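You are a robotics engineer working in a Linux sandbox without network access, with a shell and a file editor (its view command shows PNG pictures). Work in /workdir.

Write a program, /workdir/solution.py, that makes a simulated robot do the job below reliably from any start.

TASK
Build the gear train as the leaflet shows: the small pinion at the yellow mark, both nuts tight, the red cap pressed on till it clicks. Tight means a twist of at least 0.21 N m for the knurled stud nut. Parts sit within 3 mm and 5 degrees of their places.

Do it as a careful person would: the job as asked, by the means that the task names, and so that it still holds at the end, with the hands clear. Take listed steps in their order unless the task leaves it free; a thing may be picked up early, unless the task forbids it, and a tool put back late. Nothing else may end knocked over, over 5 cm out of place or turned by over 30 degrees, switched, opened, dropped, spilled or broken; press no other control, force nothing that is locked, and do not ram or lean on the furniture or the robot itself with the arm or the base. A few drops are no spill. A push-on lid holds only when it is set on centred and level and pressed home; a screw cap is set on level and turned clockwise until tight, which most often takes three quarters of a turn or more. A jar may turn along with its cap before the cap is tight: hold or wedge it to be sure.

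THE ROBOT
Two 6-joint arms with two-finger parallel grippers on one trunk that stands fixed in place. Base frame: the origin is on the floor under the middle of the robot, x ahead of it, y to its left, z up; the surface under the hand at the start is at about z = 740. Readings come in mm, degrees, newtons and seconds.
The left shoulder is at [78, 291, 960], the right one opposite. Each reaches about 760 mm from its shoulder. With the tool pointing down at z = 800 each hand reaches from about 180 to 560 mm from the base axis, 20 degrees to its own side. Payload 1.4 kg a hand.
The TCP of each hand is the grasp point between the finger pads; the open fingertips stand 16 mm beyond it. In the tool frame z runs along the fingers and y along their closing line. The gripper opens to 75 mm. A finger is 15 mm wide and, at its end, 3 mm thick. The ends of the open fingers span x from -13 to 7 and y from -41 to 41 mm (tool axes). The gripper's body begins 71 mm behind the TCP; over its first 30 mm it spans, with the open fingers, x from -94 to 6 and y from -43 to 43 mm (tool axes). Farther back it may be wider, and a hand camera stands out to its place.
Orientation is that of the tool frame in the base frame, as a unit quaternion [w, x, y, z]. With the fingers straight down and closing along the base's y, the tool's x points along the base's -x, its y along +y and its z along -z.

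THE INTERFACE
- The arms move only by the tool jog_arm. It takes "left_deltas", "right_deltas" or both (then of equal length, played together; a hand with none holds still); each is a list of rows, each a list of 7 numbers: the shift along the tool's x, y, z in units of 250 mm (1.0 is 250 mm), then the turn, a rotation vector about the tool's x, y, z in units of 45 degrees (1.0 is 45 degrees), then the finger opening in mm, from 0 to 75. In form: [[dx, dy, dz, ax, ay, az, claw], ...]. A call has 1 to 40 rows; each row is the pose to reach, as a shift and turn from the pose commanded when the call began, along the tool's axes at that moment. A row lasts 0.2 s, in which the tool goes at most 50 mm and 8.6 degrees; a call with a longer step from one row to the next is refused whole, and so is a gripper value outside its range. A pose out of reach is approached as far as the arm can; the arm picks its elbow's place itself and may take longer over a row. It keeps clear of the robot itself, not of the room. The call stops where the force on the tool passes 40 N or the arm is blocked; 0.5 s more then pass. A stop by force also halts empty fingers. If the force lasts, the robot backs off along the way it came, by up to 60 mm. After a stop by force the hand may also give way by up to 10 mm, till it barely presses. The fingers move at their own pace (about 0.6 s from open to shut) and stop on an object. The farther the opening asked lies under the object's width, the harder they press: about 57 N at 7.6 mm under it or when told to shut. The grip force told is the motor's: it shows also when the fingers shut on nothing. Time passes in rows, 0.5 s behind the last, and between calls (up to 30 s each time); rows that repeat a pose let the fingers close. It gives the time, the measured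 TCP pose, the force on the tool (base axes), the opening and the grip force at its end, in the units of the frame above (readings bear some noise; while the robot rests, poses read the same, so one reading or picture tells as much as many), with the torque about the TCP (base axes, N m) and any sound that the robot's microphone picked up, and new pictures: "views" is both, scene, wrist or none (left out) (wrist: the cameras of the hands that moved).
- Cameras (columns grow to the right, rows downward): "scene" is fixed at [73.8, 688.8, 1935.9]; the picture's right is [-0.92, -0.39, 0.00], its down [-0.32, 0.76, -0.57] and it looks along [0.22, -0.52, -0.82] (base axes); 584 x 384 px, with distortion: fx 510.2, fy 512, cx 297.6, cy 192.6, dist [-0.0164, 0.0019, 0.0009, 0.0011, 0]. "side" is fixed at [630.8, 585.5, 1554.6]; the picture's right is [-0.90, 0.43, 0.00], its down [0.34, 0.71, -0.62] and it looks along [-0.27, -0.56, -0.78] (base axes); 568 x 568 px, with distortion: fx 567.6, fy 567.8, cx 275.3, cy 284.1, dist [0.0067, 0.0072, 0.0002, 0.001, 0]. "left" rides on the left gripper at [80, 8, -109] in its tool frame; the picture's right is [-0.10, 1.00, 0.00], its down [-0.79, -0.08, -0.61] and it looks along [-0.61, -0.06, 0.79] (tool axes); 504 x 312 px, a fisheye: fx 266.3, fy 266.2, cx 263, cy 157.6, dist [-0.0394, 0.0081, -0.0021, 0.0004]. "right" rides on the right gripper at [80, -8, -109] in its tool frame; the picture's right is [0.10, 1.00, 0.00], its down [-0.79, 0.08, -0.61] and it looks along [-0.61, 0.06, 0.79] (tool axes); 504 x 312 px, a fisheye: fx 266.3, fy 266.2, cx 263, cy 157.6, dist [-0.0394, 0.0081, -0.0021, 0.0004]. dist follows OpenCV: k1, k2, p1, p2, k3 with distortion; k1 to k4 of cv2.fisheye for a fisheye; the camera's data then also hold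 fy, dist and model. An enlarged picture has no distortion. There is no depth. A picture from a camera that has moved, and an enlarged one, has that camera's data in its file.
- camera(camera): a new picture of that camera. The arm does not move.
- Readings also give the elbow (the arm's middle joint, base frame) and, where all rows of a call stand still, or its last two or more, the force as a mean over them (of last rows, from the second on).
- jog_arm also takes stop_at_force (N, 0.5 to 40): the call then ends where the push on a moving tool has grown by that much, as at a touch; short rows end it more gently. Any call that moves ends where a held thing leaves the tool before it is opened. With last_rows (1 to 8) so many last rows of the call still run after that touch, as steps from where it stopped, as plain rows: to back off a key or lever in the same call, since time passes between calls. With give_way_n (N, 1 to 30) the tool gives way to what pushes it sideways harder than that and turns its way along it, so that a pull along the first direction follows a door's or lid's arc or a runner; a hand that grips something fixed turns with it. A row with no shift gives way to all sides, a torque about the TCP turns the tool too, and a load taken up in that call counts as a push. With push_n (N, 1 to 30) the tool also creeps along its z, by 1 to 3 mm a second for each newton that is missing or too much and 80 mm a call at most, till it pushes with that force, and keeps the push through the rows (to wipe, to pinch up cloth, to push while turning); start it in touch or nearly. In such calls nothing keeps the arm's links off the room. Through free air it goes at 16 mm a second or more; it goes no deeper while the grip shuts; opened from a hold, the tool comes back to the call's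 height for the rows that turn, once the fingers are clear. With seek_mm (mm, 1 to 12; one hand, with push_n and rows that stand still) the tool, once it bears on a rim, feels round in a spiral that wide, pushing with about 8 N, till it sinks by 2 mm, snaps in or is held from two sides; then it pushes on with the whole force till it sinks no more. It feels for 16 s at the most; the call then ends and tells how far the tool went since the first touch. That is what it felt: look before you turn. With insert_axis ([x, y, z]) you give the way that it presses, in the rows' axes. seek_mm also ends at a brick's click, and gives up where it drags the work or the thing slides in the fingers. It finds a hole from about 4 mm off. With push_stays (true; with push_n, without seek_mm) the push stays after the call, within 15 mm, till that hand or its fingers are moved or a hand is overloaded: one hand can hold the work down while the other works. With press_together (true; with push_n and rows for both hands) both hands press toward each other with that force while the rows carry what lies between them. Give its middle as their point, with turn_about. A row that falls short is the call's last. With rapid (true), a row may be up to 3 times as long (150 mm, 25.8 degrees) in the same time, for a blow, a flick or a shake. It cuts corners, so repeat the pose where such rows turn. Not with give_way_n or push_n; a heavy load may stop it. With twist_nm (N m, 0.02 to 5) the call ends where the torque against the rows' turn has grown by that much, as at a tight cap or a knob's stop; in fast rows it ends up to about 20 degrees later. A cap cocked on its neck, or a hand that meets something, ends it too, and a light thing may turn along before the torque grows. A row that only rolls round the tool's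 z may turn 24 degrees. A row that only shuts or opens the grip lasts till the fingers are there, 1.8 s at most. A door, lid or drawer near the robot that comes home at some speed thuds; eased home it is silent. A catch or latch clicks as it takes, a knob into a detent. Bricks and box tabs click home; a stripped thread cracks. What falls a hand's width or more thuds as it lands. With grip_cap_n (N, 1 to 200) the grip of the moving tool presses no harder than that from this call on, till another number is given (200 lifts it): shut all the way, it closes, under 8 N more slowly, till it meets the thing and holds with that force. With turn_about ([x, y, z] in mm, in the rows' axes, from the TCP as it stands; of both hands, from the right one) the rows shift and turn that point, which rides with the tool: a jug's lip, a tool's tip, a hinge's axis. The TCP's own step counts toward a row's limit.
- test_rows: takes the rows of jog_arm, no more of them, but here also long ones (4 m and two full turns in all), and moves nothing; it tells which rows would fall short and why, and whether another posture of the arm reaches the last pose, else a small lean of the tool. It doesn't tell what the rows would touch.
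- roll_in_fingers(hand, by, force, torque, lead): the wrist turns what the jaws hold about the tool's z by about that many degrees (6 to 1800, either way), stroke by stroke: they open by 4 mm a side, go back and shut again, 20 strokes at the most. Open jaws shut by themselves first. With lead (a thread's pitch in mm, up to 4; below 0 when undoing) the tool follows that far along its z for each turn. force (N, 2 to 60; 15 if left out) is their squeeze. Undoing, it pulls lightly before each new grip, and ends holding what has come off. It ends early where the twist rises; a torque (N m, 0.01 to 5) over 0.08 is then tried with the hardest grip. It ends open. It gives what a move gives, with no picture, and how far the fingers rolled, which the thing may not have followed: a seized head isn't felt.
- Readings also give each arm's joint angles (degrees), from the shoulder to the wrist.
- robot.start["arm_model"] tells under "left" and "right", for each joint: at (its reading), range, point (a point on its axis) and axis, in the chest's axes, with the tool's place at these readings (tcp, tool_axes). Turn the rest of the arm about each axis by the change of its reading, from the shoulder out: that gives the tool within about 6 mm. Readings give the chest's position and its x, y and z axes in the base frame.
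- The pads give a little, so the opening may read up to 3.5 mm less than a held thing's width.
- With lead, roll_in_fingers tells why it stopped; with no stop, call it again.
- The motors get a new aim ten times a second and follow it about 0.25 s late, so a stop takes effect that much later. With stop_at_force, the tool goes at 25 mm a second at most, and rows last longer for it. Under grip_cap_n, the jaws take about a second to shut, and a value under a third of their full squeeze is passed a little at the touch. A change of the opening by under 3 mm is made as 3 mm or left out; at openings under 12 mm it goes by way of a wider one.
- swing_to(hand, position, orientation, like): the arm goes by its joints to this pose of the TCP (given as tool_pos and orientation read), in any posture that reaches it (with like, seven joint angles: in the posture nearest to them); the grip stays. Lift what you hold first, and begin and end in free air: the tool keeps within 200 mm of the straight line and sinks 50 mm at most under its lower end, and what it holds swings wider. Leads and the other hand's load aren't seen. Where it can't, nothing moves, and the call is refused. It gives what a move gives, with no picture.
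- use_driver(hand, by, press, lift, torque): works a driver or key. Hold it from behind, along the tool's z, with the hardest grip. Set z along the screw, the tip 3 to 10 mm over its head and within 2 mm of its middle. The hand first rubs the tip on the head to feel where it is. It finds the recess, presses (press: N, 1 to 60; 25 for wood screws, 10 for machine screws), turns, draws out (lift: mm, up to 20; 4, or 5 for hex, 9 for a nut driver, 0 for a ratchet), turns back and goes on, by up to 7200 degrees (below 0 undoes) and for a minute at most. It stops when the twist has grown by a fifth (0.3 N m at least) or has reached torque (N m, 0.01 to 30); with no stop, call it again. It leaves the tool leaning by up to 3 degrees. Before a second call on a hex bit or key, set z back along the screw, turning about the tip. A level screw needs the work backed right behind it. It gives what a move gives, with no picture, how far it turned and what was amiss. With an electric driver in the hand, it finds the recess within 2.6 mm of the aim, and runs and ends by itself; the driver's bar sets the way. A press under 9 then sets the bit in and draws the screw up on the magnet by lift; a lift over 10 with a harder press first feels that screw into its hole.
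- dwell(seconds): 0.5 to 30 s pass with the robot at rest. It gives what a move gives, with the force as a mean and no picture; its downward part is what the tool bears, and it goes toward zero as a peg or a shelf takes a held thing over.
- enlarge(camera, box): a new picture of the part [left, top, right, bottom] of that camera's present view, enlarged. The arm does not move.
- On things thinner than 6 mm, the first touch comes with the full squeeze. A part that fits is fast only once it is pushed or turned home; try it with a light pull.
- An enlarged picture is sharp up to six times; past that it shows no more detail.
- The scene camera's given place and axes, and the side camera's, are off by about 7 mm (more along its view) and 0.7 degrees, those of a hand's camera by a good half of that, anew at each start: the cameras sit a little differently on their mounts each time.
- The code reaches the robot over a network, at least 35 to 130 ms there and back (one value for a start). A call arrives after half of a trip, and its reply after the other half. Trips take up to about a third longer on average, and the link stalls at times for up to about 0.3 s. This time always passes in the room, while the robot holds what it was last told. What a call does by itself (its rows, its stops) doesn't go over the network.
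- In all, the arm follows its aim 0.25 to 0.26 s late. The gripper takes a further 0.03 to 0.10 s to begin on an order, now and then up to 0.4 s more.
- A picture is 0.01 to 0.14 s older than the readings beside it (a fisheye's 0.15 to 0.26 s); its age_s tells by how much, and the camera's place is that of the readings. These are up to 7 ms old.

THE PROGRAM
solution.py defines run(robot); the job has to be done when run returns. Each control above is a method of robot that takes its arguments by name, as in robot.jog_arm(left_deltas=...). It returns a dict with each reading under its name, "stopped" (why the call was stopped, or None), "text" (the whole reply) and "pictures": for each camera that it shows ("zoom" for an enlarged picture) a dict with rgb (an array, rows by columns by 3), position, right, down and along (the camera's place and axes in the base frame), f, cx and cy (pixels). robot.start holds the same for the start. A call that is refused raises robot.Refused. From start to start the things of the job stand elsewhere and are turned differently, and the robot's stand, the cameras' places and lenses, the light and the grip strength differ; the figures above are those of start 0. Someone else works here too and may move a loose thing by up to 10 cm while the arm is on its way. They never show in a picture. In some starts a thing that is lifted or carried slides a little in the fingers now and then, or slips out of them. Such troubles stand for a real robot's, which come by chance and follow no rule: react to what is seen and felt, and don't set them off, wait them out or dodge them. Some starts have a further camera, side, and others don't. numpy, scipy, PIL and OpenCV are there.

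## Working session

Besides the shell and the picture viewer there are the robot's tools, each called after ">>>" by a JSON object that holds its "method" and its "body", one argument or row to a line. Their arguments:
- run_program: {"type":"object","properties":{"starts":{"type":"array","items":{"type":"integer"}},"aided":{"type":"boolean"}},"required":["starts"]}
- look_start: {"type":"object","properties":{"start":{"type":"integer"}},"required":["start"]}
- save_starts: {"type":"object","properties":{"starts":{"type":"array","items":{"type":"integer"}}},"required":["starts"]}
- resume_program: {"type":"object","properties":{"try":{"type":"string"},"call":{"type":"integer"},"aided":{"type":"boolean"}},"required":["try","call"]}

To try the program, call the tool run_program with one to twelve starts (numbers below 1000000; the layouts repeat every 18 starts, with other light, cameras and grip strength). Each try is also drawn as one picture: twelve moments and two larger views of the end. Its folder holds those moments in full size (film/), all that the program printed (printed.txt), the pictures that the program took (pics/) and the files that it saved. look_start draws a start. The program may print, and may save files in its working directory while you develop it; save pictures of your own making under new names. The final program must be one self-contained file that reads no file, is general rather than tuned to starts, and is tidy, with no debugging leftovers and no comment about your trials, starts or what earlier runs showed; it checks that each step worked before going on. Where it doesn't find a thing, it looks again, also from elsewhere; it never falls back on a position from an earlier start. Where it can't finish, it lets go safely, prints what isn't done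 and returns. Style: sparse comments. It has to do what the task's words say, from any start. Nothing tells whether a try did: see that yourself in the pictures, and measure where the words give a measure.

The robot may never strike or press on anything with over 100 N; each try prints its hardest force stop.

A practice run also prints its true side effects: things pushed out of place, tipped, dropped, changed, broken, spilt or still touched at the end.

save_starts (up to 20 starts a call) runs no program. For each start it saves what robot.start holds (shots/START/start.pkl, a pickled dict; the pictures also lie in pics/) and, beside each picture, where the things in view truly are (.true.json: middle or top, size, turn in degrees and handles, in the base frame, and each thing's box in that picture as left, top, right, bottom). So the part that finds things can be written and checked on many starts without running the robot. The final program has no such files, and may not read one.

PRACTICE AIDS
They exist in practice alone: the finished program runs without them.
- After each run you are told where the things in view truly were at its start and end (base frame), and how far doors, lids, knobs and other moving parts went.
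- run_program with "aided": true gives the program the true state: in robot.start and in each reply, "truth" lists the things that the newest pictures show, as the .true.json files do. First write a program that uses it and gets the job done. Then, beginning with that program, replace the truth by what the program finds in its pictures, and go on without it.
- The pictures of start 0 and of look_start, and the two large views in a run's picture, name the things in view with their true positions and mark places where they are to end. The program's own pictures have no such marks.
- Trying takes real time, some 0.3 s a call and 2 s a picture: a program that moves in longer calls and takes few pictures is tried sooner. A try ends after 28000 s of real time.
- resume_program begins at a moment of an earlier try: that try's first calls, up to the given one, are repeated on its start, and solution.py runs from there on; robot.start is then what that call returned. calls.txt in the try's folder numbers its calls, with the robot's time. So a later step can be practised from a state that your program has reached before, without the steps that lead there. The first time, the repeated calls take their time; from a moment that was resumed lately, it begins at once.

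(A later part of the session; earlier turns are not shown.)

>>> {"method": "run_program", "body": {
  "starts": [3,11,13,28],
  "aided": true
}}

```text
start 3: the program ran to its end; ended at 1265 s after 505 calls; force stops 1, the hardest at 40 N; side effects: gear pinion is still touched; picture: runs/035_start3/film.png
truly, at the start (base frame, mm): bronze gear bush middle [461.0, -35.0, 761.0], turned -62.0 degrees; bronze gear bush middle [191.0, -104.0, 761.0], turned 16.0 degrees; bronze gear bush middle [287.0, 239.0, 761.0], turned 84.0 degrees; small pinion middle [329.0, 61.0, 746.0], turned 67.0 degrees; short spacer middle [388.0, -21.0, 746.0], turned -89.0 degrees; long spacer middle [430.0, 233.0, 752.0], turned 33.0 degrees; double gear middle [237.0, -287.0, 758.0], turned -177.0 degrees; brass gear middle [259.0, -453.0, 752.0], turned -117.0 degrees; orange tie bar middle [445.0, -422.0, 745.0], turned -139.0 degrees; knurled stud nut middle [388.0, 177.0, 749.0], turned -135.0 degrees; knurled stud nut middle [476.0, 20.0, 749.0], turned -107.0 degrees; red dust cap middle [409.0, -273.0, 748.0], turned 81.0 degrees; green gear quadrant middle [305.0, -100.0, 784.0], turned -90.0 degrees; leaflet middle [657.0, -73.0, 873.0], turned -95.0 degrees
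truly, at the end (base frame, mm): bronze gear bush middle [305.0, -152.0, 783.0], turned 20.0 degrees; bronze gear bush middle [305.0, -100.0, 783.0], turned 40.0 degrees; bronze gear bush middle [305.0, -48.0, 783.0], turned 50.0 degrees; small pinion middle [499.0, 95.0, 876.0], turned 22.0 degrees; short spacer middle [388.0, -21.0, 746.0], turned -89.0 degrees; long spacer middle [430.0, 233.0, 752.0], turned 33.0 degrees; double gear middle [237.0, -287.0, 758.0], turned -177.0 degrees; brass gear middle [259.0, -453.0, 752.0], turned -117.0 degrees; orange tie bar middle [445.0, -422.0, 745.0], turned -139.0 degrees; knurled stud nut middle [388.0, 177.0, 749.0], turned -135.0 degrees; knurled stud nut middle [476.0, 20.0, 749.0], turned -107.0 degrees; red dust cap middle [405.0, -271.0, 748.0], turned 81.0 degrees; leaflet middle [657.0, -73.0, 873.0], turned -95.0 degrees; green gear quadrant middle [305.0, -100.0, 784.0], turned -90.0 degrees; graphite tin middle [732.0, 402.0, 775.0], turned -96.0 degrees
| bush@46,56 c59 n3 l97/97 e1 | bush@-11,-1 c101 n3 l0/0 e1 n3 l0/0 e1 | bush@32,-46 c154 <a pose was out of reach> <a pose was out of reach> n41 l97/97 e2 n3 l0/0 e1 | pinion@6,75 c337 n28 l43/44 e2 <stopped in row 1 (left hand): th> n5 l43/44 e2 <the pinion was missed> GAVE UP search too long

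start 11: the program ran to its end; ended at 1186 s after 500 calls; force stops 0; side effects: none; picture: runs/035_start11/film.png
truly, at the start (base frame, mm): bronze gear bush middle [402.0, 371.0, 761.0], turned 69.0 degrees; bronze gear bush middle [365.0, 64.0, 761.0], turned 50.0 degrees; bronze gear bush middle [383.0, 297.0, 761.0], turned -13.0 degrees; small pinion middle [476.0, 156.0, 746.0], turned 83.0 degrees; short spacer middle [489.0, 331.0, 746.0], turned 17.0 degrees; long spacer middle [608.0, 244.0, 752.0], turned 102.0 degrees; double gear middle [391.0, -122.0, 758.0], turned 4.0 degrees; brass gear middle [459.0, -400.0, 752.0], turned -104.0 degrees; orange tie bar middle [624.0, -189.0, 745.0], turned -76.0 degrees; knurled stud nut middle [566.0, 107.0, 749.0], turned -32.0 degrees; knurled stud nut middle [627.0, 102.0, 749.0], turned -177.0 degrees; red dust cap middle [468.0, -319.0, 748.0], turned -174.0 degrees; green gear quadrant middle [505.0, -50.0, 784.0], turned -90.0 degrees
truly, at the end (base frame, mm): bronze gear bush middle [505.0, 2.0, 783.0], turned 25.0 degrees; bronze gear bush middle [505.0, -50.0, 783.0], turned 99.0 degrees; bronze gear bush middle [505.0, -102.0, 783.0], turned 105.0 degrees; small pinion middle [506.0, 2.0, 772.0], turned 55.0 degrees; short spacer middle [500.0, 47.0, 768.0], turned -21.0 degrees; long spacer middle [365.0, -22.0, 752.0], turned 24.0 degrees; double gear middle [391.0, -122.0, 758.0], turned 4.0 degrees; brass gear middle [459.0, -400.0, 752.0], turned -104.0 degrees; orange tie bar middle [624.0, -189.0, 745.0], turned -76.0 degrees; knurled stud nut middle [566.0, 107.0, 749.0], turned -32.0 degrees; knurled stud nut middle [627.0, 102.0, 749.0], turned -177.0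 degrees; red dust cap middle [468.0, -319.0, 748.0], turned -174.0 degrees; green gear quadrant middle [505.0, -50.0, 784.0], turned -90.0 degrees; leaflet middle [835.0, 36.0, 873.0], turned -80.0 degrees
| bush@-16,102 c58 n3 l97/98 e3 | bush@-19,17 c113 n3 l97/98 e0 n3 l0/0 e1 n3 l0/0 e2 | bush@-41,46 c202 n14 l97/98 e1 n3 l0/0 e1 | pinion@-3,78 c268 n3 l0/0 e2 | short spacer@0,45 c310 n10 l0/0 e235 <the short spacer would not go on> GAVE UP search too long

start 13: the program ran to its end; ended at 2152 s after 898 calls; force stops 0; side effects: none; picture: runs/035_start13/film.png
truly, at the start (base frame, mm): bronze gear bush middle [460.0, 288.0, 761.0], turned 150.0 degrees; bronze gear bush middle [253.0, 132.0, 761.0], turned 161.0 degrees; bronze gear bush middle [224.0, 203.0, 761.0], turned 115.0 degrees; small pinion middle [343.0, 291.0, 746.0], turned 161.0 degrees; short spacer middle [450.0, 234.0, 746.0], turned 137.0 degrees; long spacer middle [435.0, 375.0, 752.0], turned -13.0 degrees; double gear middle [318.0, -107.0, 758.0], turned 176.0 degrees; brass gear middle [279.0, -222.0, 752.0], turned -58.0 degrees; orange tie bar middle [493.0, -36.0, 745.0], turned -79.0 degrees; knurled stud nut middle [532.0, 236.0, 749.0], turned 9.0 degrees; knurled stud nut middle [562.0, 358.0, 749.0], turned -108.0 degrees; red dust cap middle [407.0, -118.0, 748.0], turned -2.0 degrees; green gear quadrant middle [355.0, 100.0, 784.0], turned -90.0 degrees
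truly, at the end (base frame, mm): bronze gear bush middle [355.0, 152.0, 783.0], turned 135.0 degrees; bronze gear bush middle [355.0, 100.0, 783.0], turned -175.0 degrees; bronze gear bush middle [355.0, 48.0, 783.0], turned 67.0 degrees; small pinion middle [355.0, 153.0, 772.0], turned -107.0 degrees; short spacer middle [355.0, 48.0, 772.0], turned 25.0 degrees; long spacer middle [355.0, 152.0, 790.0], turned -64.0 degrees; double gear middle [355.0, 100.0, 784.0], turned 163.0 degrees; brass gear middle [355.0, 48.0, 791.0], turned -57.0 degrees; orange tie bar middle [355.0, 100.0, 809.0], turned -90.0 degrees; knurled stud nut middle [355.0, 152.0, 823.0], turned -22.0 degrees; knurled stud nut middle [355.0, 48.0, 823.0], turned -146.0 degrees; red dust cap middle [355.0, 100.0, 822.0], turned 23.0 degrees; green gear quadrant middle [355.0, 100.0, 784.0], turned -90.0 degrees; leaflet middle [699.0, 80.0, 873.0], turned -98.0 degrees
| bush@38,100 c57 n3 l0/0 e2 | bush@-18,3 c94 n3 l0/0 e2 | bush@-47,6 c135 n3 l97/98 e1 n3 l98/97 e4 n3 l0/0 e3 | pinion@-1,73 c206 n3 l0/180 e1 | short spacer@29,18 c245 n3 l0/180 e2 | double gear@1,-13 c284 n27 l0/0 e3 | long spacer@18,123 c362 n3 l0/0 e2 | brass gear@-17,-117 c408 n3 l0/0 e2 | tie bar@14,-11 c449 n3 l0/180 e1 | nut@69,119 c496 n3 l0/0 e3 | nut@8,-33 c647 n10 l179/180 e1 n9 l89/90 e2 n3 l0/0 e3 | cap@17,-67 c854 n3 l0/0 e1 BUILT

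start 28: the program ran to its end; ended at 2217 s after 933 calls; force stops 0; side effects: none; picture: runs/035_start28/film.png
truly, at the start (base frame, mm): bronze gear bush middle [296.0, -25.0, 761.0], turned -29.0 degrees; bronze gear bush middle [275.0, -123.0, 761.0], turned -170.0 degrees; bronze gear bush middle [277.0, 83.0, 761.0], turned 47.0 degrees; small pinion middle [527.0, 75.0, 746.0], turned -16.0 degrees; short spacer middle [505.0, 145.0, 746.0], turned 47.0 degrees; long spacer middle [283.0, 216.0, 752.0], turned 170.0 degrees; double gear middle [396.0, -327.0, 758.0], turned -169.0 degrees; brass gear middle [328.0, -458.0, 752.0], turned -168.0 degrees; orange tie bar middle [514.0, -321.0, 745.0], turned 136.0 degrees; knurled stud nut middle [512.0, -70.0, 749.0], turned -166.0 degrees; knurled stud nut middle [611.0, 152.0, 749.0], turned -79.0 degrees; red dust cap middle [513.0, -133.0, 748.0], turned -46.0 degrees; green gear quadrant middle [405.0, -100.0, 784.0], turned -90.0 degrees
truly, at the end (base frame, mm): bronze gear bush middle [405.0, -48.0, 783.0], turned -32.0 degrees; bronze gear bush middle [405.0, -100.0, 783.0], turned -162.0 degrees; bronze gear bush middle [405.0, -152.0, 783.0], turned 71.0 degrees; small pinion middle [405.0, -48.0, 772.0], turned -52.0 degrees; short spacer middle [405.0, -152.0, 772.0], turned 26.0 degrees; long spacer middle [405.0, -48.0, 790.0], turned 148.0 degrees; double gear middle [404.0, -100.0, 784.0], turned -103.0 degrees; brass gear middle [404.0, -152.0, 791.0], turned -49.0 degrees; orange tie bar middle [405.0, -100.0, 809.0], turned -90.0 degrees; knurled stud nut middle [405.0, -152.0, 823.0], turned 157.0 degrees; knurled stud nut middle [405.0, -48.0, 823.0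], turned -128.0 degrees; red dust cap middle [405.0, -100.0, 822.0], turned 5.0 degrees; green gear quadrant middle [405.0, -100.0, 784.0], turned -90.0 degrees; leaflet middle [753.0, -140.0, 873.0], turned -97.0 degrees
<the bush is not where it was see> n3 l0/0 e2 | bush@-41,61 c68 n3 l0/0 e2 | bush@-28,-13 c106 n3 l0/0 e2 | bush@-34,1 c149 n4 l97/98 e2 n3 l97/97 e2 n3 l0/0 e2 | pinion@4,61 c229 n3 l0/0 e2 | short spacer@24,28 c276 n3 l0/0 e1 | double gear@-4,-106 c317 n3 l0/0 e5 | long spacer@-42,136 c352 n3 l0/0 e4 | brass gear@-15,-114 c395 n3 l0/0 e4 | tie bar@23,-43 c449 n7 l2/3 e2 | nut@19,50 c504 n10 l179/180 e1 n9 l56/57 e3 | nut@-2,59 c710 n9 l89/90 e2 n3 l0/0 e2 | cap@48,-13 c893 n3 l0/0 e0 BUILT
```

```bash
cd /workdir && ls && wc -l src/*.py && cat build.py && ls runs | tail -30
```

```text
build.py
dev
pics
runs
shots
solution.py
src
src_v1
src_v2
src_v3
start0
   132 src/a_geom.py
   210 src/b_shapes.py
   176 src/c_vision.py
    77 src/d_calib.py
   254 src/e_find.py
   219 src/f_arm.py
   139 src/g_plan.py
   322 src/h_bench.py
   125 src/i_planner.py
   202 src/j_hands.py
   222 src/k_job.py
  2078 total
import glob,sys
final='final' in sys.argv
src=''.join(open(f).read() for f in sorted(glob.glob('/workdir/src/*.py')))
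if final:
    src=''.join(l for l in src.splitlines(True) if not l.rstrip().endswith('# DEV'))
else:
    src+='\n\n'+open('/workdir/dev/hooks.py').read()
    for a in sys.argv[1:]: src+='\n\n'+(open(a).read() if a.endswith('.py') else 'STATE = %r'%__import__('base64').b64encode(open(a,'rb').read()))
    src+='''

_run = run
def run(robot):
    try: _run(robot)
    except Exception:
        import traceback; say(traceback.format_exc()); print('CRASH', traceback.format_exc()[-300:])
    finally: log_save()
'''
open('/workdir/solution.py','w').write(src);compile(src,'solution.py','exec');print(len(src.splitlines()),'lines')
028_start185
028_start186
028_start187
028_start188
028_start189
028_start190
028_start191
029_start191
030_start192
030_start193
030_start194
030_start195
030_start196
030_start197
030_start198
030_start199
030_start200
030_start201
030_start202
030_start203
031_start196
032_start196
033_start0
033_start16
033_start7
034_start196
035_start11
035_start13
035_start28
035_start3
```

```bash
cd /workdir && cat src/k_job.py
```

```text
# ---------------------------------------------------------------- the job

THREAD, PITCH, TIGHT = 9.0, 1.5, 0.32


class GiveUp(Exception):
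    pass


def arc(start, end, step=6.5):
    return np.linspace(start, end, 1 + int(np.ceil(abs(end - start) / (step * DEG))))[1:]


class Job(Handler):
    searches = dead_ends = 0

    def screw_down(self, arm, seat, held, height):
        """Turns a nut clockwise, stroke by stroke, till it has twice resisted the tightening torque."""
        def tool(angle):
            return spun(raised(seat, max(height, 0) + 1), angle) @ inv(held)

        arm.lag, resisted = arm.lag - APPROACH * FRICTION, 0
        angle, gap = 0.0, KINDS["nut"].width + 13
        for stroke in range(int(height / PITCH * np.pi / STROKE) + 14):
            arm.grip(gap)
            arm.resync()
            for start, allowed in zip([angle] + [STROKE - 15 * DEG] * 3, (2.5, 3, 4, 6)):
                way = np.r_[arc(angle, start), arc(start, STROKE), STROKE, STROKE]
                arm.step([tool(a) for a in way])
                angle = STROKE
                arm.learn(tool(STROKE), 0.7)
                say("   return", twist(inv(tool(STROKE)) @ arm.pose)[3:], arm.miss(tool(STROKE)))  # DEV
                if arm.miss(tool(STROKE)) < allowed:
                    break
            else:
                raise Setback("the hand does not settle round the nut")
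            arm.grip(0, SQUEEZE)
            self.check_hold(arm, KINDS["nut"])
            way = np.r_[arc(STROKE, -STROKE, 2 if resisted else 6.5), -STROKE, -STROKE]
            push = 3 * (height > THREAD - 1.5) * np.r_[np.ones(len(way) - 2), 0.4, 0]
            try:
                arm.step([tool(a) for a in way], np.outer(push, -UP), twist_nm=TIGHT)
                resisted = 0
            except Setback:
                if "torque grew" not in str(arm.reply["stopped"]):
                    raise
                resisted += 1
            off = inv(seat) @ arm.pose @ held
            say("   stroke", stroke, height, off[:3, 3], heading(off[:, 0]) / DEG, arm.torque, arm.force, arm.opening)  # DEV
            angle = heading(off[:, 0])
            height -= PITCH * (STROKE - angle) / (2 * np.pi)
            if resisted == 2:
                return
        raise Setback("the nut does not get tight")

    def press_home(self, arm, seat, held):
        here, last = raised(seat, self.height(arm, seat, held)) @ inv(held), 0
        for force in (4, 8, 11, 14, 17, 20, 24, 28):
            if not arm.clicked:
                arm.step([here] * 5, np.outer(np.minimum(np.linspace(last, 2 * force - last, 6)[1:], force), -UP))
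                last = force
                say("cap", force, self.height(arm, seat, held))  # DEV
        arm.step([here] * 5, np.outer(np.linspace(last, 0, 5), -UP))
        if not arm.clicked:
            raise Setback("the cap did not click")

    def put_on(self, arm, part, held, seat):
        """Slides the held part onto its stud; gives the plate as this hand sees it, the seat and the hold."""
        top, z = stud_top(part.name, seat), seat[2, 3]
        ledges = {"bush": [top], "tie bar": [top], "double gear": [42 - z, 16 - z],
                  "nut": [], "cap": []}.get(part.name, [42 - z])
        end = {"nut": THREAD, "cap": 5}.get(part.name, 0)
        if part.rise is None:
            self.carry(arm, part, held, self.plate @ raised(seat, top + 5) @ inv(held))
        for attempt in range(5):
            if part.rise is None:
                plate, seat, held = self.line_up(arm, part, held, seat, top + 5)
            else:
                plate = raised(part.pose, -part.rise) @ inv(seat)
            if part.rise is not None and part.rise < end + 1.5 or self.slide_on(arm, plate @ seat, held, ledges, end):
                return plate, seat, held
            part.rise = None
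            arm.go(plate @ raised(seat, top + 12) @ inv(held), speed=0.4)
            seat = spun(seat, 0.37 * part.shape.pitch)
        raise Setback(f"the {part.name} would not go onto its stud")

    def mount(self, part, plan, seat):
        """Takes a part, slides it onto its stud, fastens it where that is asked for, lets go and looks."""
        arm, held = plan.arm, self.pick(part, plan)
        if part.name != "tie bar":
            seat = frame(seat[:3, 3], upright(inv(self.plate) @ plan.place @ held)[:3, :3])
        arm.clicked, lag = False, arm.lag
        plate, seat, held = self.put_on(arm, part, held, seat)
        self.in_hand, part.pose = None, plate @ seat
        checkpoint(self, part=part, arm=arm, plate=plate, seat=seat, held=held)  # DEV
        try:
            if part.name == "nut":
                self.screw_down(arm, plate @ seat, held, THREAD if part.rise is None else part.rise)
            if part.name == "cap":
                self.press_home(arm, plate @ seat, held)
            part.fastened = True
            self.let_go(arm)
        finally:
            arm.lag = lag
        self.see_seated(arm, part, plate, seat)
        part.lost = not part.seated

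    def recover(self):
        """After a setback: puts down what is still held, opens both hands and lifts them clear."""
        if self.in_hand:
            (arm, part, held), self.in_hand = self.in_hand, None
            part.pose, part.rise = arm.pose @ held, None
            if not arm.empty and "left the tool" not in str(arm.reply["stopped"]):
                hold = Plan(0, arm, arm.pose)
                options = [o for spot in self.free_spots(part)[:12] for o in self.setting_down(part, hold, spot)]
                if options:
                    self.set_down(arm, part, held, min(options, key=lambda o: o[0].cost + lean(o[1]) / DEG)[0].place)
            else:
                part.pose = frame([*part.place[:2], TABLE])
        for arm in self.arms:
            arm.load = 0.0
            if arm.claw < 10:
                arm.grip(min(max(arm.opening + 13, 40), 75))
            if arm.overhead(arm.pose):
                arm.go(*arm.overhead(arm.pose), speed=0.6)

    def locate(self, part, seat):
        """Finds a part that has got lost: on its stud, if it was near that, or else anywhere."""
        spot = (self.plate @ seat)[:3, 3] + UP * 15
        if norm((part.place - spot)[:2]) < 90:
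            for arm in self.arms_for(spot):
                if part.lost and self.face(arm, spot, 190, 0, 20):
                    self.see_seated(arm, part, self.plate, seat)
        if part.lost:
            part.fastened = False
            if not self.find_again(part, 40 * (self.dead_ends - self.searches)):
                self.searches += 1
                if self.searches > 1:
                    raise GiveUp(f"the {part.name} is nowhere to be seen")
                self.survey()

    def advance(self, name, seat):
        """Does the next thing that is needed to get a part onto its seat; tells whether one is there."""
        if self.plate_lost:
            self.find_plate_again()
        parts = [p for p in self.loose if p.name == name]
        for part in parts:
            if part.lost:
                self.locate(part, seat)
                return False
        parts = [p for p in parts if p.rise is not None] or [p for p in parts if self.over_plate(p.middle, 0)] or parts
        part = parts[0]
        if part.seated and (part.fastened or name not in ("nut", "cap")):
            self.loose.remove(part)
            part.pose = frame(seat[:3, 3], (inv(self.plate) @ part.pose)[:3, :3])
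            self.fitted.append(part)
            return True
        plan, part = min(((self.plan(p, seat), p) for p in parts), key=lambda option: option[0].cost)
        if plan.cost < np.inf:
            say("PLAN", name, plan.cost, plan.arm.name, plan.gap, np.degrees(plan.arm.calibration.joints(plan.pick)), np.degrees(plan.arm.calibration.joints(plan.place)))  # DEV
            self.mount(part, plan, seat)
            return False
        plan = self.staging(part, seat)
        if plan.cost == np.inf:
            part, plan = self.making_room(part)
        if plan.cost == np.inf:
            checkpoint(self, part=part)  # DEV
            part.lost, self.dead_ends = True, self.dead_ends + 1
            raise (GiveUp if self.dead_ends > 2 else Setback)(f"there is no way to take the {name}")
        say("STAGE", part.name, plan.cost, plan.arm.name, plan.gap, plan.place[:3, 3], lean(part.pose) / DEG, lean(plan.place @ inv(plan.pick) @ part.pose) / DEG)  # DEV
        self.set_down(plan.arm, part, self.pick(part, plan), plan.place)
        return False

    def persist(self, what, action, tries):
        """Repeats an action till it reports success, recovering from setbacks on the way."""
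        upset = False
        for _ in range(tries):
            try:
                if upset:
                    self.recover()
                upset = False
                if action():
                    return
            except Setback as setback:
                upset = True
                say("SETBACK", setback)  # DEV
                print(f"{what}: {str(setback)[:70]}")
        raise GiveUp(f"{what} did not work out")

    def assemble(self):
        self.persist("finding the cameras", self.find_cameras, 3)
        self.persist("finding the plate", self.find_plate, 3)
        self.persist("calibrating the arms", self.calibrate_arms, 3)
        self.find_leaflet()
        shifts = [-40, 40, 0]
        self.persist("finding the parts", lambda: not shifts or self.survey(shifts.pop()), 5)
        for name, stud, z in STEPS:
            seat, self.searches, self.dead_ends = frame([0, 52 * stud, z], rot(2, -90 * DEG)), 0, 0
            self.persist(f"fitting the {name}", lambda: self.advance(name, seat), 24)

    def withdraw(self):
        self.recover()
        for arm in self.arms:
            self.park(arm)
        return True


def run(robot):
    job = Job(robot)
    log_start(robot)  # DEV
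    try:
        job.assemble()
        print("The gear train is built.")
    except GiveUp as reason:
        print(f"Stopped: {reason}. Not fitted: {', '.join(name for name, _, _ in STEPS[len(job.fitted):])}.")
    finally:
        try:
            job.persist("clearing the hands", job.withdraw, 4)
        except GiveUp as reason:
            print(f"Stopped: {reason}.")
```

```bash
cd /workdir && cat src/j_hands.py
```

```text
# ---------------------------------------------------------------- handling parts

SQUEEZE = 45


def stud_top(name, seat):
    """How far above a seat the stud ends."""
    return Plate.studs[1 if name == "tie bar" else round(seat[1, 3] / 52)] - seat[2, 3]


class Handler(Planner):
    """in_hand is the arm, the part and its pose in the tool frame for as long as a part is being carried."""
    in_hand = None

    def see_loose(self, arm, part):
        """Measures where a part lies that is under the hand."""
        view = arm.view(part.middle, part.shape.radius + 28)
        hiders = [arm.fingers] + self.around(part, part.place)
        if lean(part.pose) > 4 * DEG:
            merit, T = fit_tumbled(view, part.name, part.pose, hiders, 10)
            found = merit > 0.65
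            log_fit(part.name, T, merit=merit, what="loose")  # DEV
            say("tumbled", part.name, merit, (T - part.pose)[:3, 3], lean(T) / DEG)  # DEV
        else:
            score, fit = fit_standing(view, part.name, upright(part.pose), hiders, 16)
            T, clear = upright(fit.pose), score > 0.16 and fit.support > 0.65
            found = clear or score > 0.12 and fit.support > 0.45 and looks_like(view, part.name, T)
            log_fit(part.name, fit.pose, score=score, support=fit.support, what="loose")  # DEV
            say("loose", part.name, score, fit.support, (fit.pose - part.pose)[:3, 3], fit.pose[2, 3] - TABLE, tint(view, part.shape, fit.pose)[:3])  # DEV
        if not found:
            part.lost = True
            raise Setback(f"the {part.name} is not where it was seen")
        return T

    def pick(self, part, plan):
        """Takes a loose part; gives its pose in the hand."""
        arm, before = plan.arm, part.pose
        self.attempts.append(plan.pick)
        self.use(arm)
        arm.claw = plan.gap
        tips = apply(plan.pick, PAD_TIP)
        rise = max(30, 10 - headroom(tips[None], self.work_blocks(), 70), TABLE + 53 - tips[2])
        blind = out_of_sight(backed(plan.pick, rise) @ arm.mount, part.place)
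        if not (blind and self.face(arm, part.place, 200, slant=0)):
            arm.settle(backed(plan.pick, rise))
        part.pose = self.see_loose(arm, part)
        swung = frame(part.place, turn(np.cross(before[:3, 2], part.pose[:3, 2])) @ before[:3, :3])
        period = {"tie bar": 360, "pinion": 22.5, "double gear": 22.5}.get(part.name, 1e-6) * DEG
        change = spun(swung, wrap(heading((inv(swung) @ part.pose)[:, 0]), period)) @ inv(before)
        flipped = before[:3, 2] @ part.pose[:3, 2] < 0
        if flipped or norm(part.place - before[:3, 3]) > 12 or norm(turn_of(change)) > 15 * DEG:
            raise Setback(f"the {part.name} lies otherwise than planned for")
        T = change @ plan.pick
        for allowed in (1.5, 1.9, 2.3):
            if arm.miss(backed(T, rise)) > allowed:
                arm.settle(backed(T, rise))
        arm.step([backed(T, rise * s) for s in (0.9, 0.72, 0.5, 0.3, 0.15, 0.05, 0, 0, 0)])
        say("at grasp", twist(inv(T) @ arm.pose)[3:], arm.force)  # DEV
        part.lost = True
        arm.grip(0, SQUEEZE if part.name != "cap" else 25)
        say("gripped", arm.opening, arm.reply[arm.name + "_grasp_force"], twist(inv(T) @ arm.pose)[3:])  # DEV
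        span = part.kind.span(inv(part.pose) @ T)
        if not min(span, part.kind.width) - 5 < arm.opening < span + 5:
            raise Setback(f"the {part.name} was missed")
        held = inv(arm.pose) @ part.pose
        held[1, 3] = (inv(T) @ part.pose)[1, 3]
        self.in_hand, arm.load, arm.holding = (arm, part, held), part.kind.weight, min(span, part.kind.width)
        return held

    def check_hold(self, arm, kind):
        if arm.empty:
            raise Setback(f"the {kind.name} slipped out of the hand")

    def carry(self, arm, part, held, goal):
        """Takes the held part to just over a tool pose, no higher than is needed to clear things on the way."""
        points = np.vstack([apply(held, part.shape.skin), hand_points(arm.side, arm.opening)])
        blocks = [PLATFORM] + self.work_blocks(part)
        poses = arm.track([arm.pose, *arm.detour(arm.pose, goal, points), goal])
        places = np.array([T[:3, 3] for T in poses])
        z = places[:, 2] + [24 - headroom(apply(T, points), blocks, 14) for T in poses]
        z[[0, -1]] = np.maximum(z, places[:, 2])[[0, -1]]
        way = np.r_[0, np.cumsum(norm(np.diff(places[:, :2], axis=0)))]
        z = (z - np.abs(way[:, None] - way)).max(1)
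        z = np.minimum(np.maximum.accumulate(z), np.maximum.accumulate(z[::-1])[::-1])
        path = [arm.aim(V) for T, h in zip(poses, z) for V in [raised(T, h - T[2, 3])] if arm.reaches(V)]
        if len(path) < 2:
            raise Setback("there is no way to carry the " + part.name)
        arm.follow(arm.route(path[:1]) + arm.pace(path))
        self.check_hold(arm, part.kind)

    def let_go(self, arm, rise=45):
        """Relaxes, opens the fingers and draws back."""
        here, commanded = arm.pose, arm.calibration.true_pose(inverse(arm.side, arm.command) - arm.lag)
        self.in_hand, arm.load = None, 0.0
        arm.step([blend(commanded, here, s) for s in (0.3, 0.6, 0.85, 1, 1)])
        arm.grip(min(arm.opening + 13, 75))
        retreats = (backed(here, h) for h in range(rise, 0, -5))
        arm.go(next((V for V in retreats if arm.reaches(V, -DEG)), here), speed=0.5)

    def set_down(self, arm, part, held, place):
        self.carry(arm, part, held, place)
        arm.settle(raised(place, 20))
        arm.step([raised(place, h) for h in (17, 13, 9, 5, 2, -1, -4, -4)])
        part.pose = arm.pose @ held
        self.let_go(arm, 55)
        part.lost = lean(part.pose) > 4 * DEG

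    def see_held(self, arm, part, held):
        """Measures anew how the part lies in the hand; gives that pose and the picture."""
        shape, guess, tool = part.shape, arm.pose @ held, arm.pose
        view = arm.view(apply(guess, UP * (shape.height / 2 - 4)), max(shape.radius, shape.height / 2) + 14)
        hiders, spins, best = [arm.fingers], wrap(turns(shape), shape.pitch or 1), (0.0, held)
        for reach, shifts, tips in ((8, (-2, 0, 2), (0,)), (14, (-8, -4, 0, 4, 8), range(-24, 25, 6))):
            poses = [spun(tool @ frame(UP * d, rot(1, t * DEG)) @ held, a) for a in spins for d in shifts for t in tips]
            score, T, shift = sweep(view, shape, poses, reach, hiders)
            T = slide(view, T, shift, view.camera[:3, 2], UP * shape.height * 0.6)
            axes = Rotation.from_matrix(np.c_[np.cross(tool[:3, 1], T[:3, 2]), tool[:3, 1], T[:3, 2]]).as_matrix()
            sigma = [0.7, 2.5, 8 if shape.pitch else 1.5 if shape.period else 0.01, 4, 2, 4]
            fit = Fit([view], shape, T, sigma, [2, 1.2, 0.8, 0.5, 0.4], hiders, frame(middle_of(shape, T), axes))
            new = inv(tool) @ fit.pose
            log_fit(part.name, fit.pose, score=score, support=fit.support, what="held")  # DEV
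            say("held", part.name, score, fit.support, (new - held)[:3, 3], turn_of(new @ inv(held)) / DEG, arm.opening)  # DEV
            if score > 0.1 and fit.support > best[0]:
                best = fit.support, new
            if best[0] > 0.8:
                break
        if best[0] < 0.5:
            raise Setback(f"the {part.name} does not lie in the hand as it should")
        self.in_hand = arm, part, best[1]
        return best[1], view

    def see_plate(self, arm, guess, hiders=(), close=()):
        """The plate's pose as this hand sees it from here."""
        view = arm.view(apply(guess, UP * 10), 135)
        fit = fit_plate([view, *close], guess, self.fitted, [arm.fingers, *hiders], arm.pose, 8)
        log_fit("plate", fit.pose, back=1 + len(close), support=fit.support)  # DEV
        say("plate", fit.support, fit.count, (fit.pose - guess)[:3, 3], turn_of(fit.pose @ inv(guess)) / DEG)  # DEV
        if fit.support < 0.45 or fit.count < 60:
            self.plate_lost = True
            raise Setback("the plate is not where it was seen")
        return fit.pose

    def line_up(self, arm, part, held, seat, hover):
        """Brings the held part to hover over its seat; gives the plate as this hand sees it, the seat and the hold."""
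        plate = self.plate
        for attempt in range(6):
            target = plate @ raised(seat, hover) @ inv(held)
            arm.settle(target)
            self.check_hold(arm, part.kind)
            before, (held, close) = held, self.see_held(arm, part, held)
            if part.name != "tie bar":
                seat = spun(seat, heading((inv(before) @ held)[:, 0]))
            plate = self.see_plate(arm, plate, [(part.shape, arm.pose @ held)], [close])
            off = inv(plate @ seat) @ arm.pose @ held
            say("off", off[:3, 3] - UP * hover, off[:2, 2] / DEG, heading(off[:, 0]) / DEG, "miss", twist(inv(target) @ arm.pose)[3:], arm.lag / DEG)  # DEV
            error = norm(off[:2, 3]) + (52 * abs(heading(off[:, 0])) if part.name == "tie bar" else 0)
            if error < 0.6 + 0.2 * attempt and lean(off) < 1.5 * DEG:
                break
        return plate, seat, held

    def height(self, arm, seat, held):
        off = inv(seat) @ arm.pose @ held
        say("   at", off[:3, 3], off[:2, 2] / DEG, arm.force)  # DEV
        return off[2, 3]

    def wriggle(self, arm, seat, held, height):
        """Rubs a part that is held up to and fro across its stud, under a light push, and turns it a little."""
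        t = np.linspace(0, 1, 39)
        side = 3.5 * np.sin(6 * np.pi * t) * np.interp(t, [0, 0.3, 1], [0.4, 1, 1])
        pushes = np.c_[side * np.cos(np.pi * t), side * np.sin(np.pi * t), -2.5 + 0 * t]
        arm.step([spun(raised(seat, height), a) @ inv(held) for a in 5 * DEG * np.sin(4 * np.pi * t)], pushes)

    def slide_on(self, arm, seat, held, ledges, end):
        """Lowers the held part past the heights at which it may catch, down to end; tells whether it got there."""
        last = self.height(arm, seat, held)
        for aim, limit in [(h - 9, h - 4) for h in ledges if h - 4 > end + 2] + [(end - 6, end + 1.9)]:
            heights = np.linspace(last, aim, 2 + int(abs(last - aim) / 4))[1:]
            arm.step([raised(seat, h) @ inv(held) for h in [*heights, aim]])
            last, now = aim, self.height(arm, seat, held)
            if now > limit:
                say("WRIGGLE", aim)  # DEV
                self.wriggle(arm, seat, held, now)
                arm.step([raised(seat, aim) @ inv(held)] * 2)
                if self.height(arm, seat, held) > limit:
                    return False
        return True

    def see_seated(self, arm, part, plate, seat):
        """Looks whether a part that is not held is on its stud, and how high."""
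        shape, top = part.shape, stud_top(part.name, seat)
        view = arm.view(apply(plate @ seat, UP * (shape.height + top / 2) / 2), max(shape.radius, top / 2) + 22)
        plate = self.see_plate(arm, plate, [(shape, plate @ seat)], [view])
        score, fit = fit_on_stud(view, part.name, plate @ seat, [arm.fingers, (Plate(self.fitted), plate)], top)
        off = inv(plate @ seat) @ fit.pose
        log_fit(part.name, fit.pose, back=2, score=score, support=fit.support, what="seated")  # DEV
        say("SEATED", part.name, score, fit.support, off[:3, 3], off[:2, 2] / DEG, heading(off[:, 0]) / DEG, tint(view, shape, fit.pose)[:3])  # DEV
        part.lost = score < 0.14 or fit.support < 0.64 or norm(off[:2, 3]) > 3.5
        part.rise = None if part.lost else off[2, 3]
        if not part.lost:
            part.pose = upright(self.plate @ seat @ off)
```

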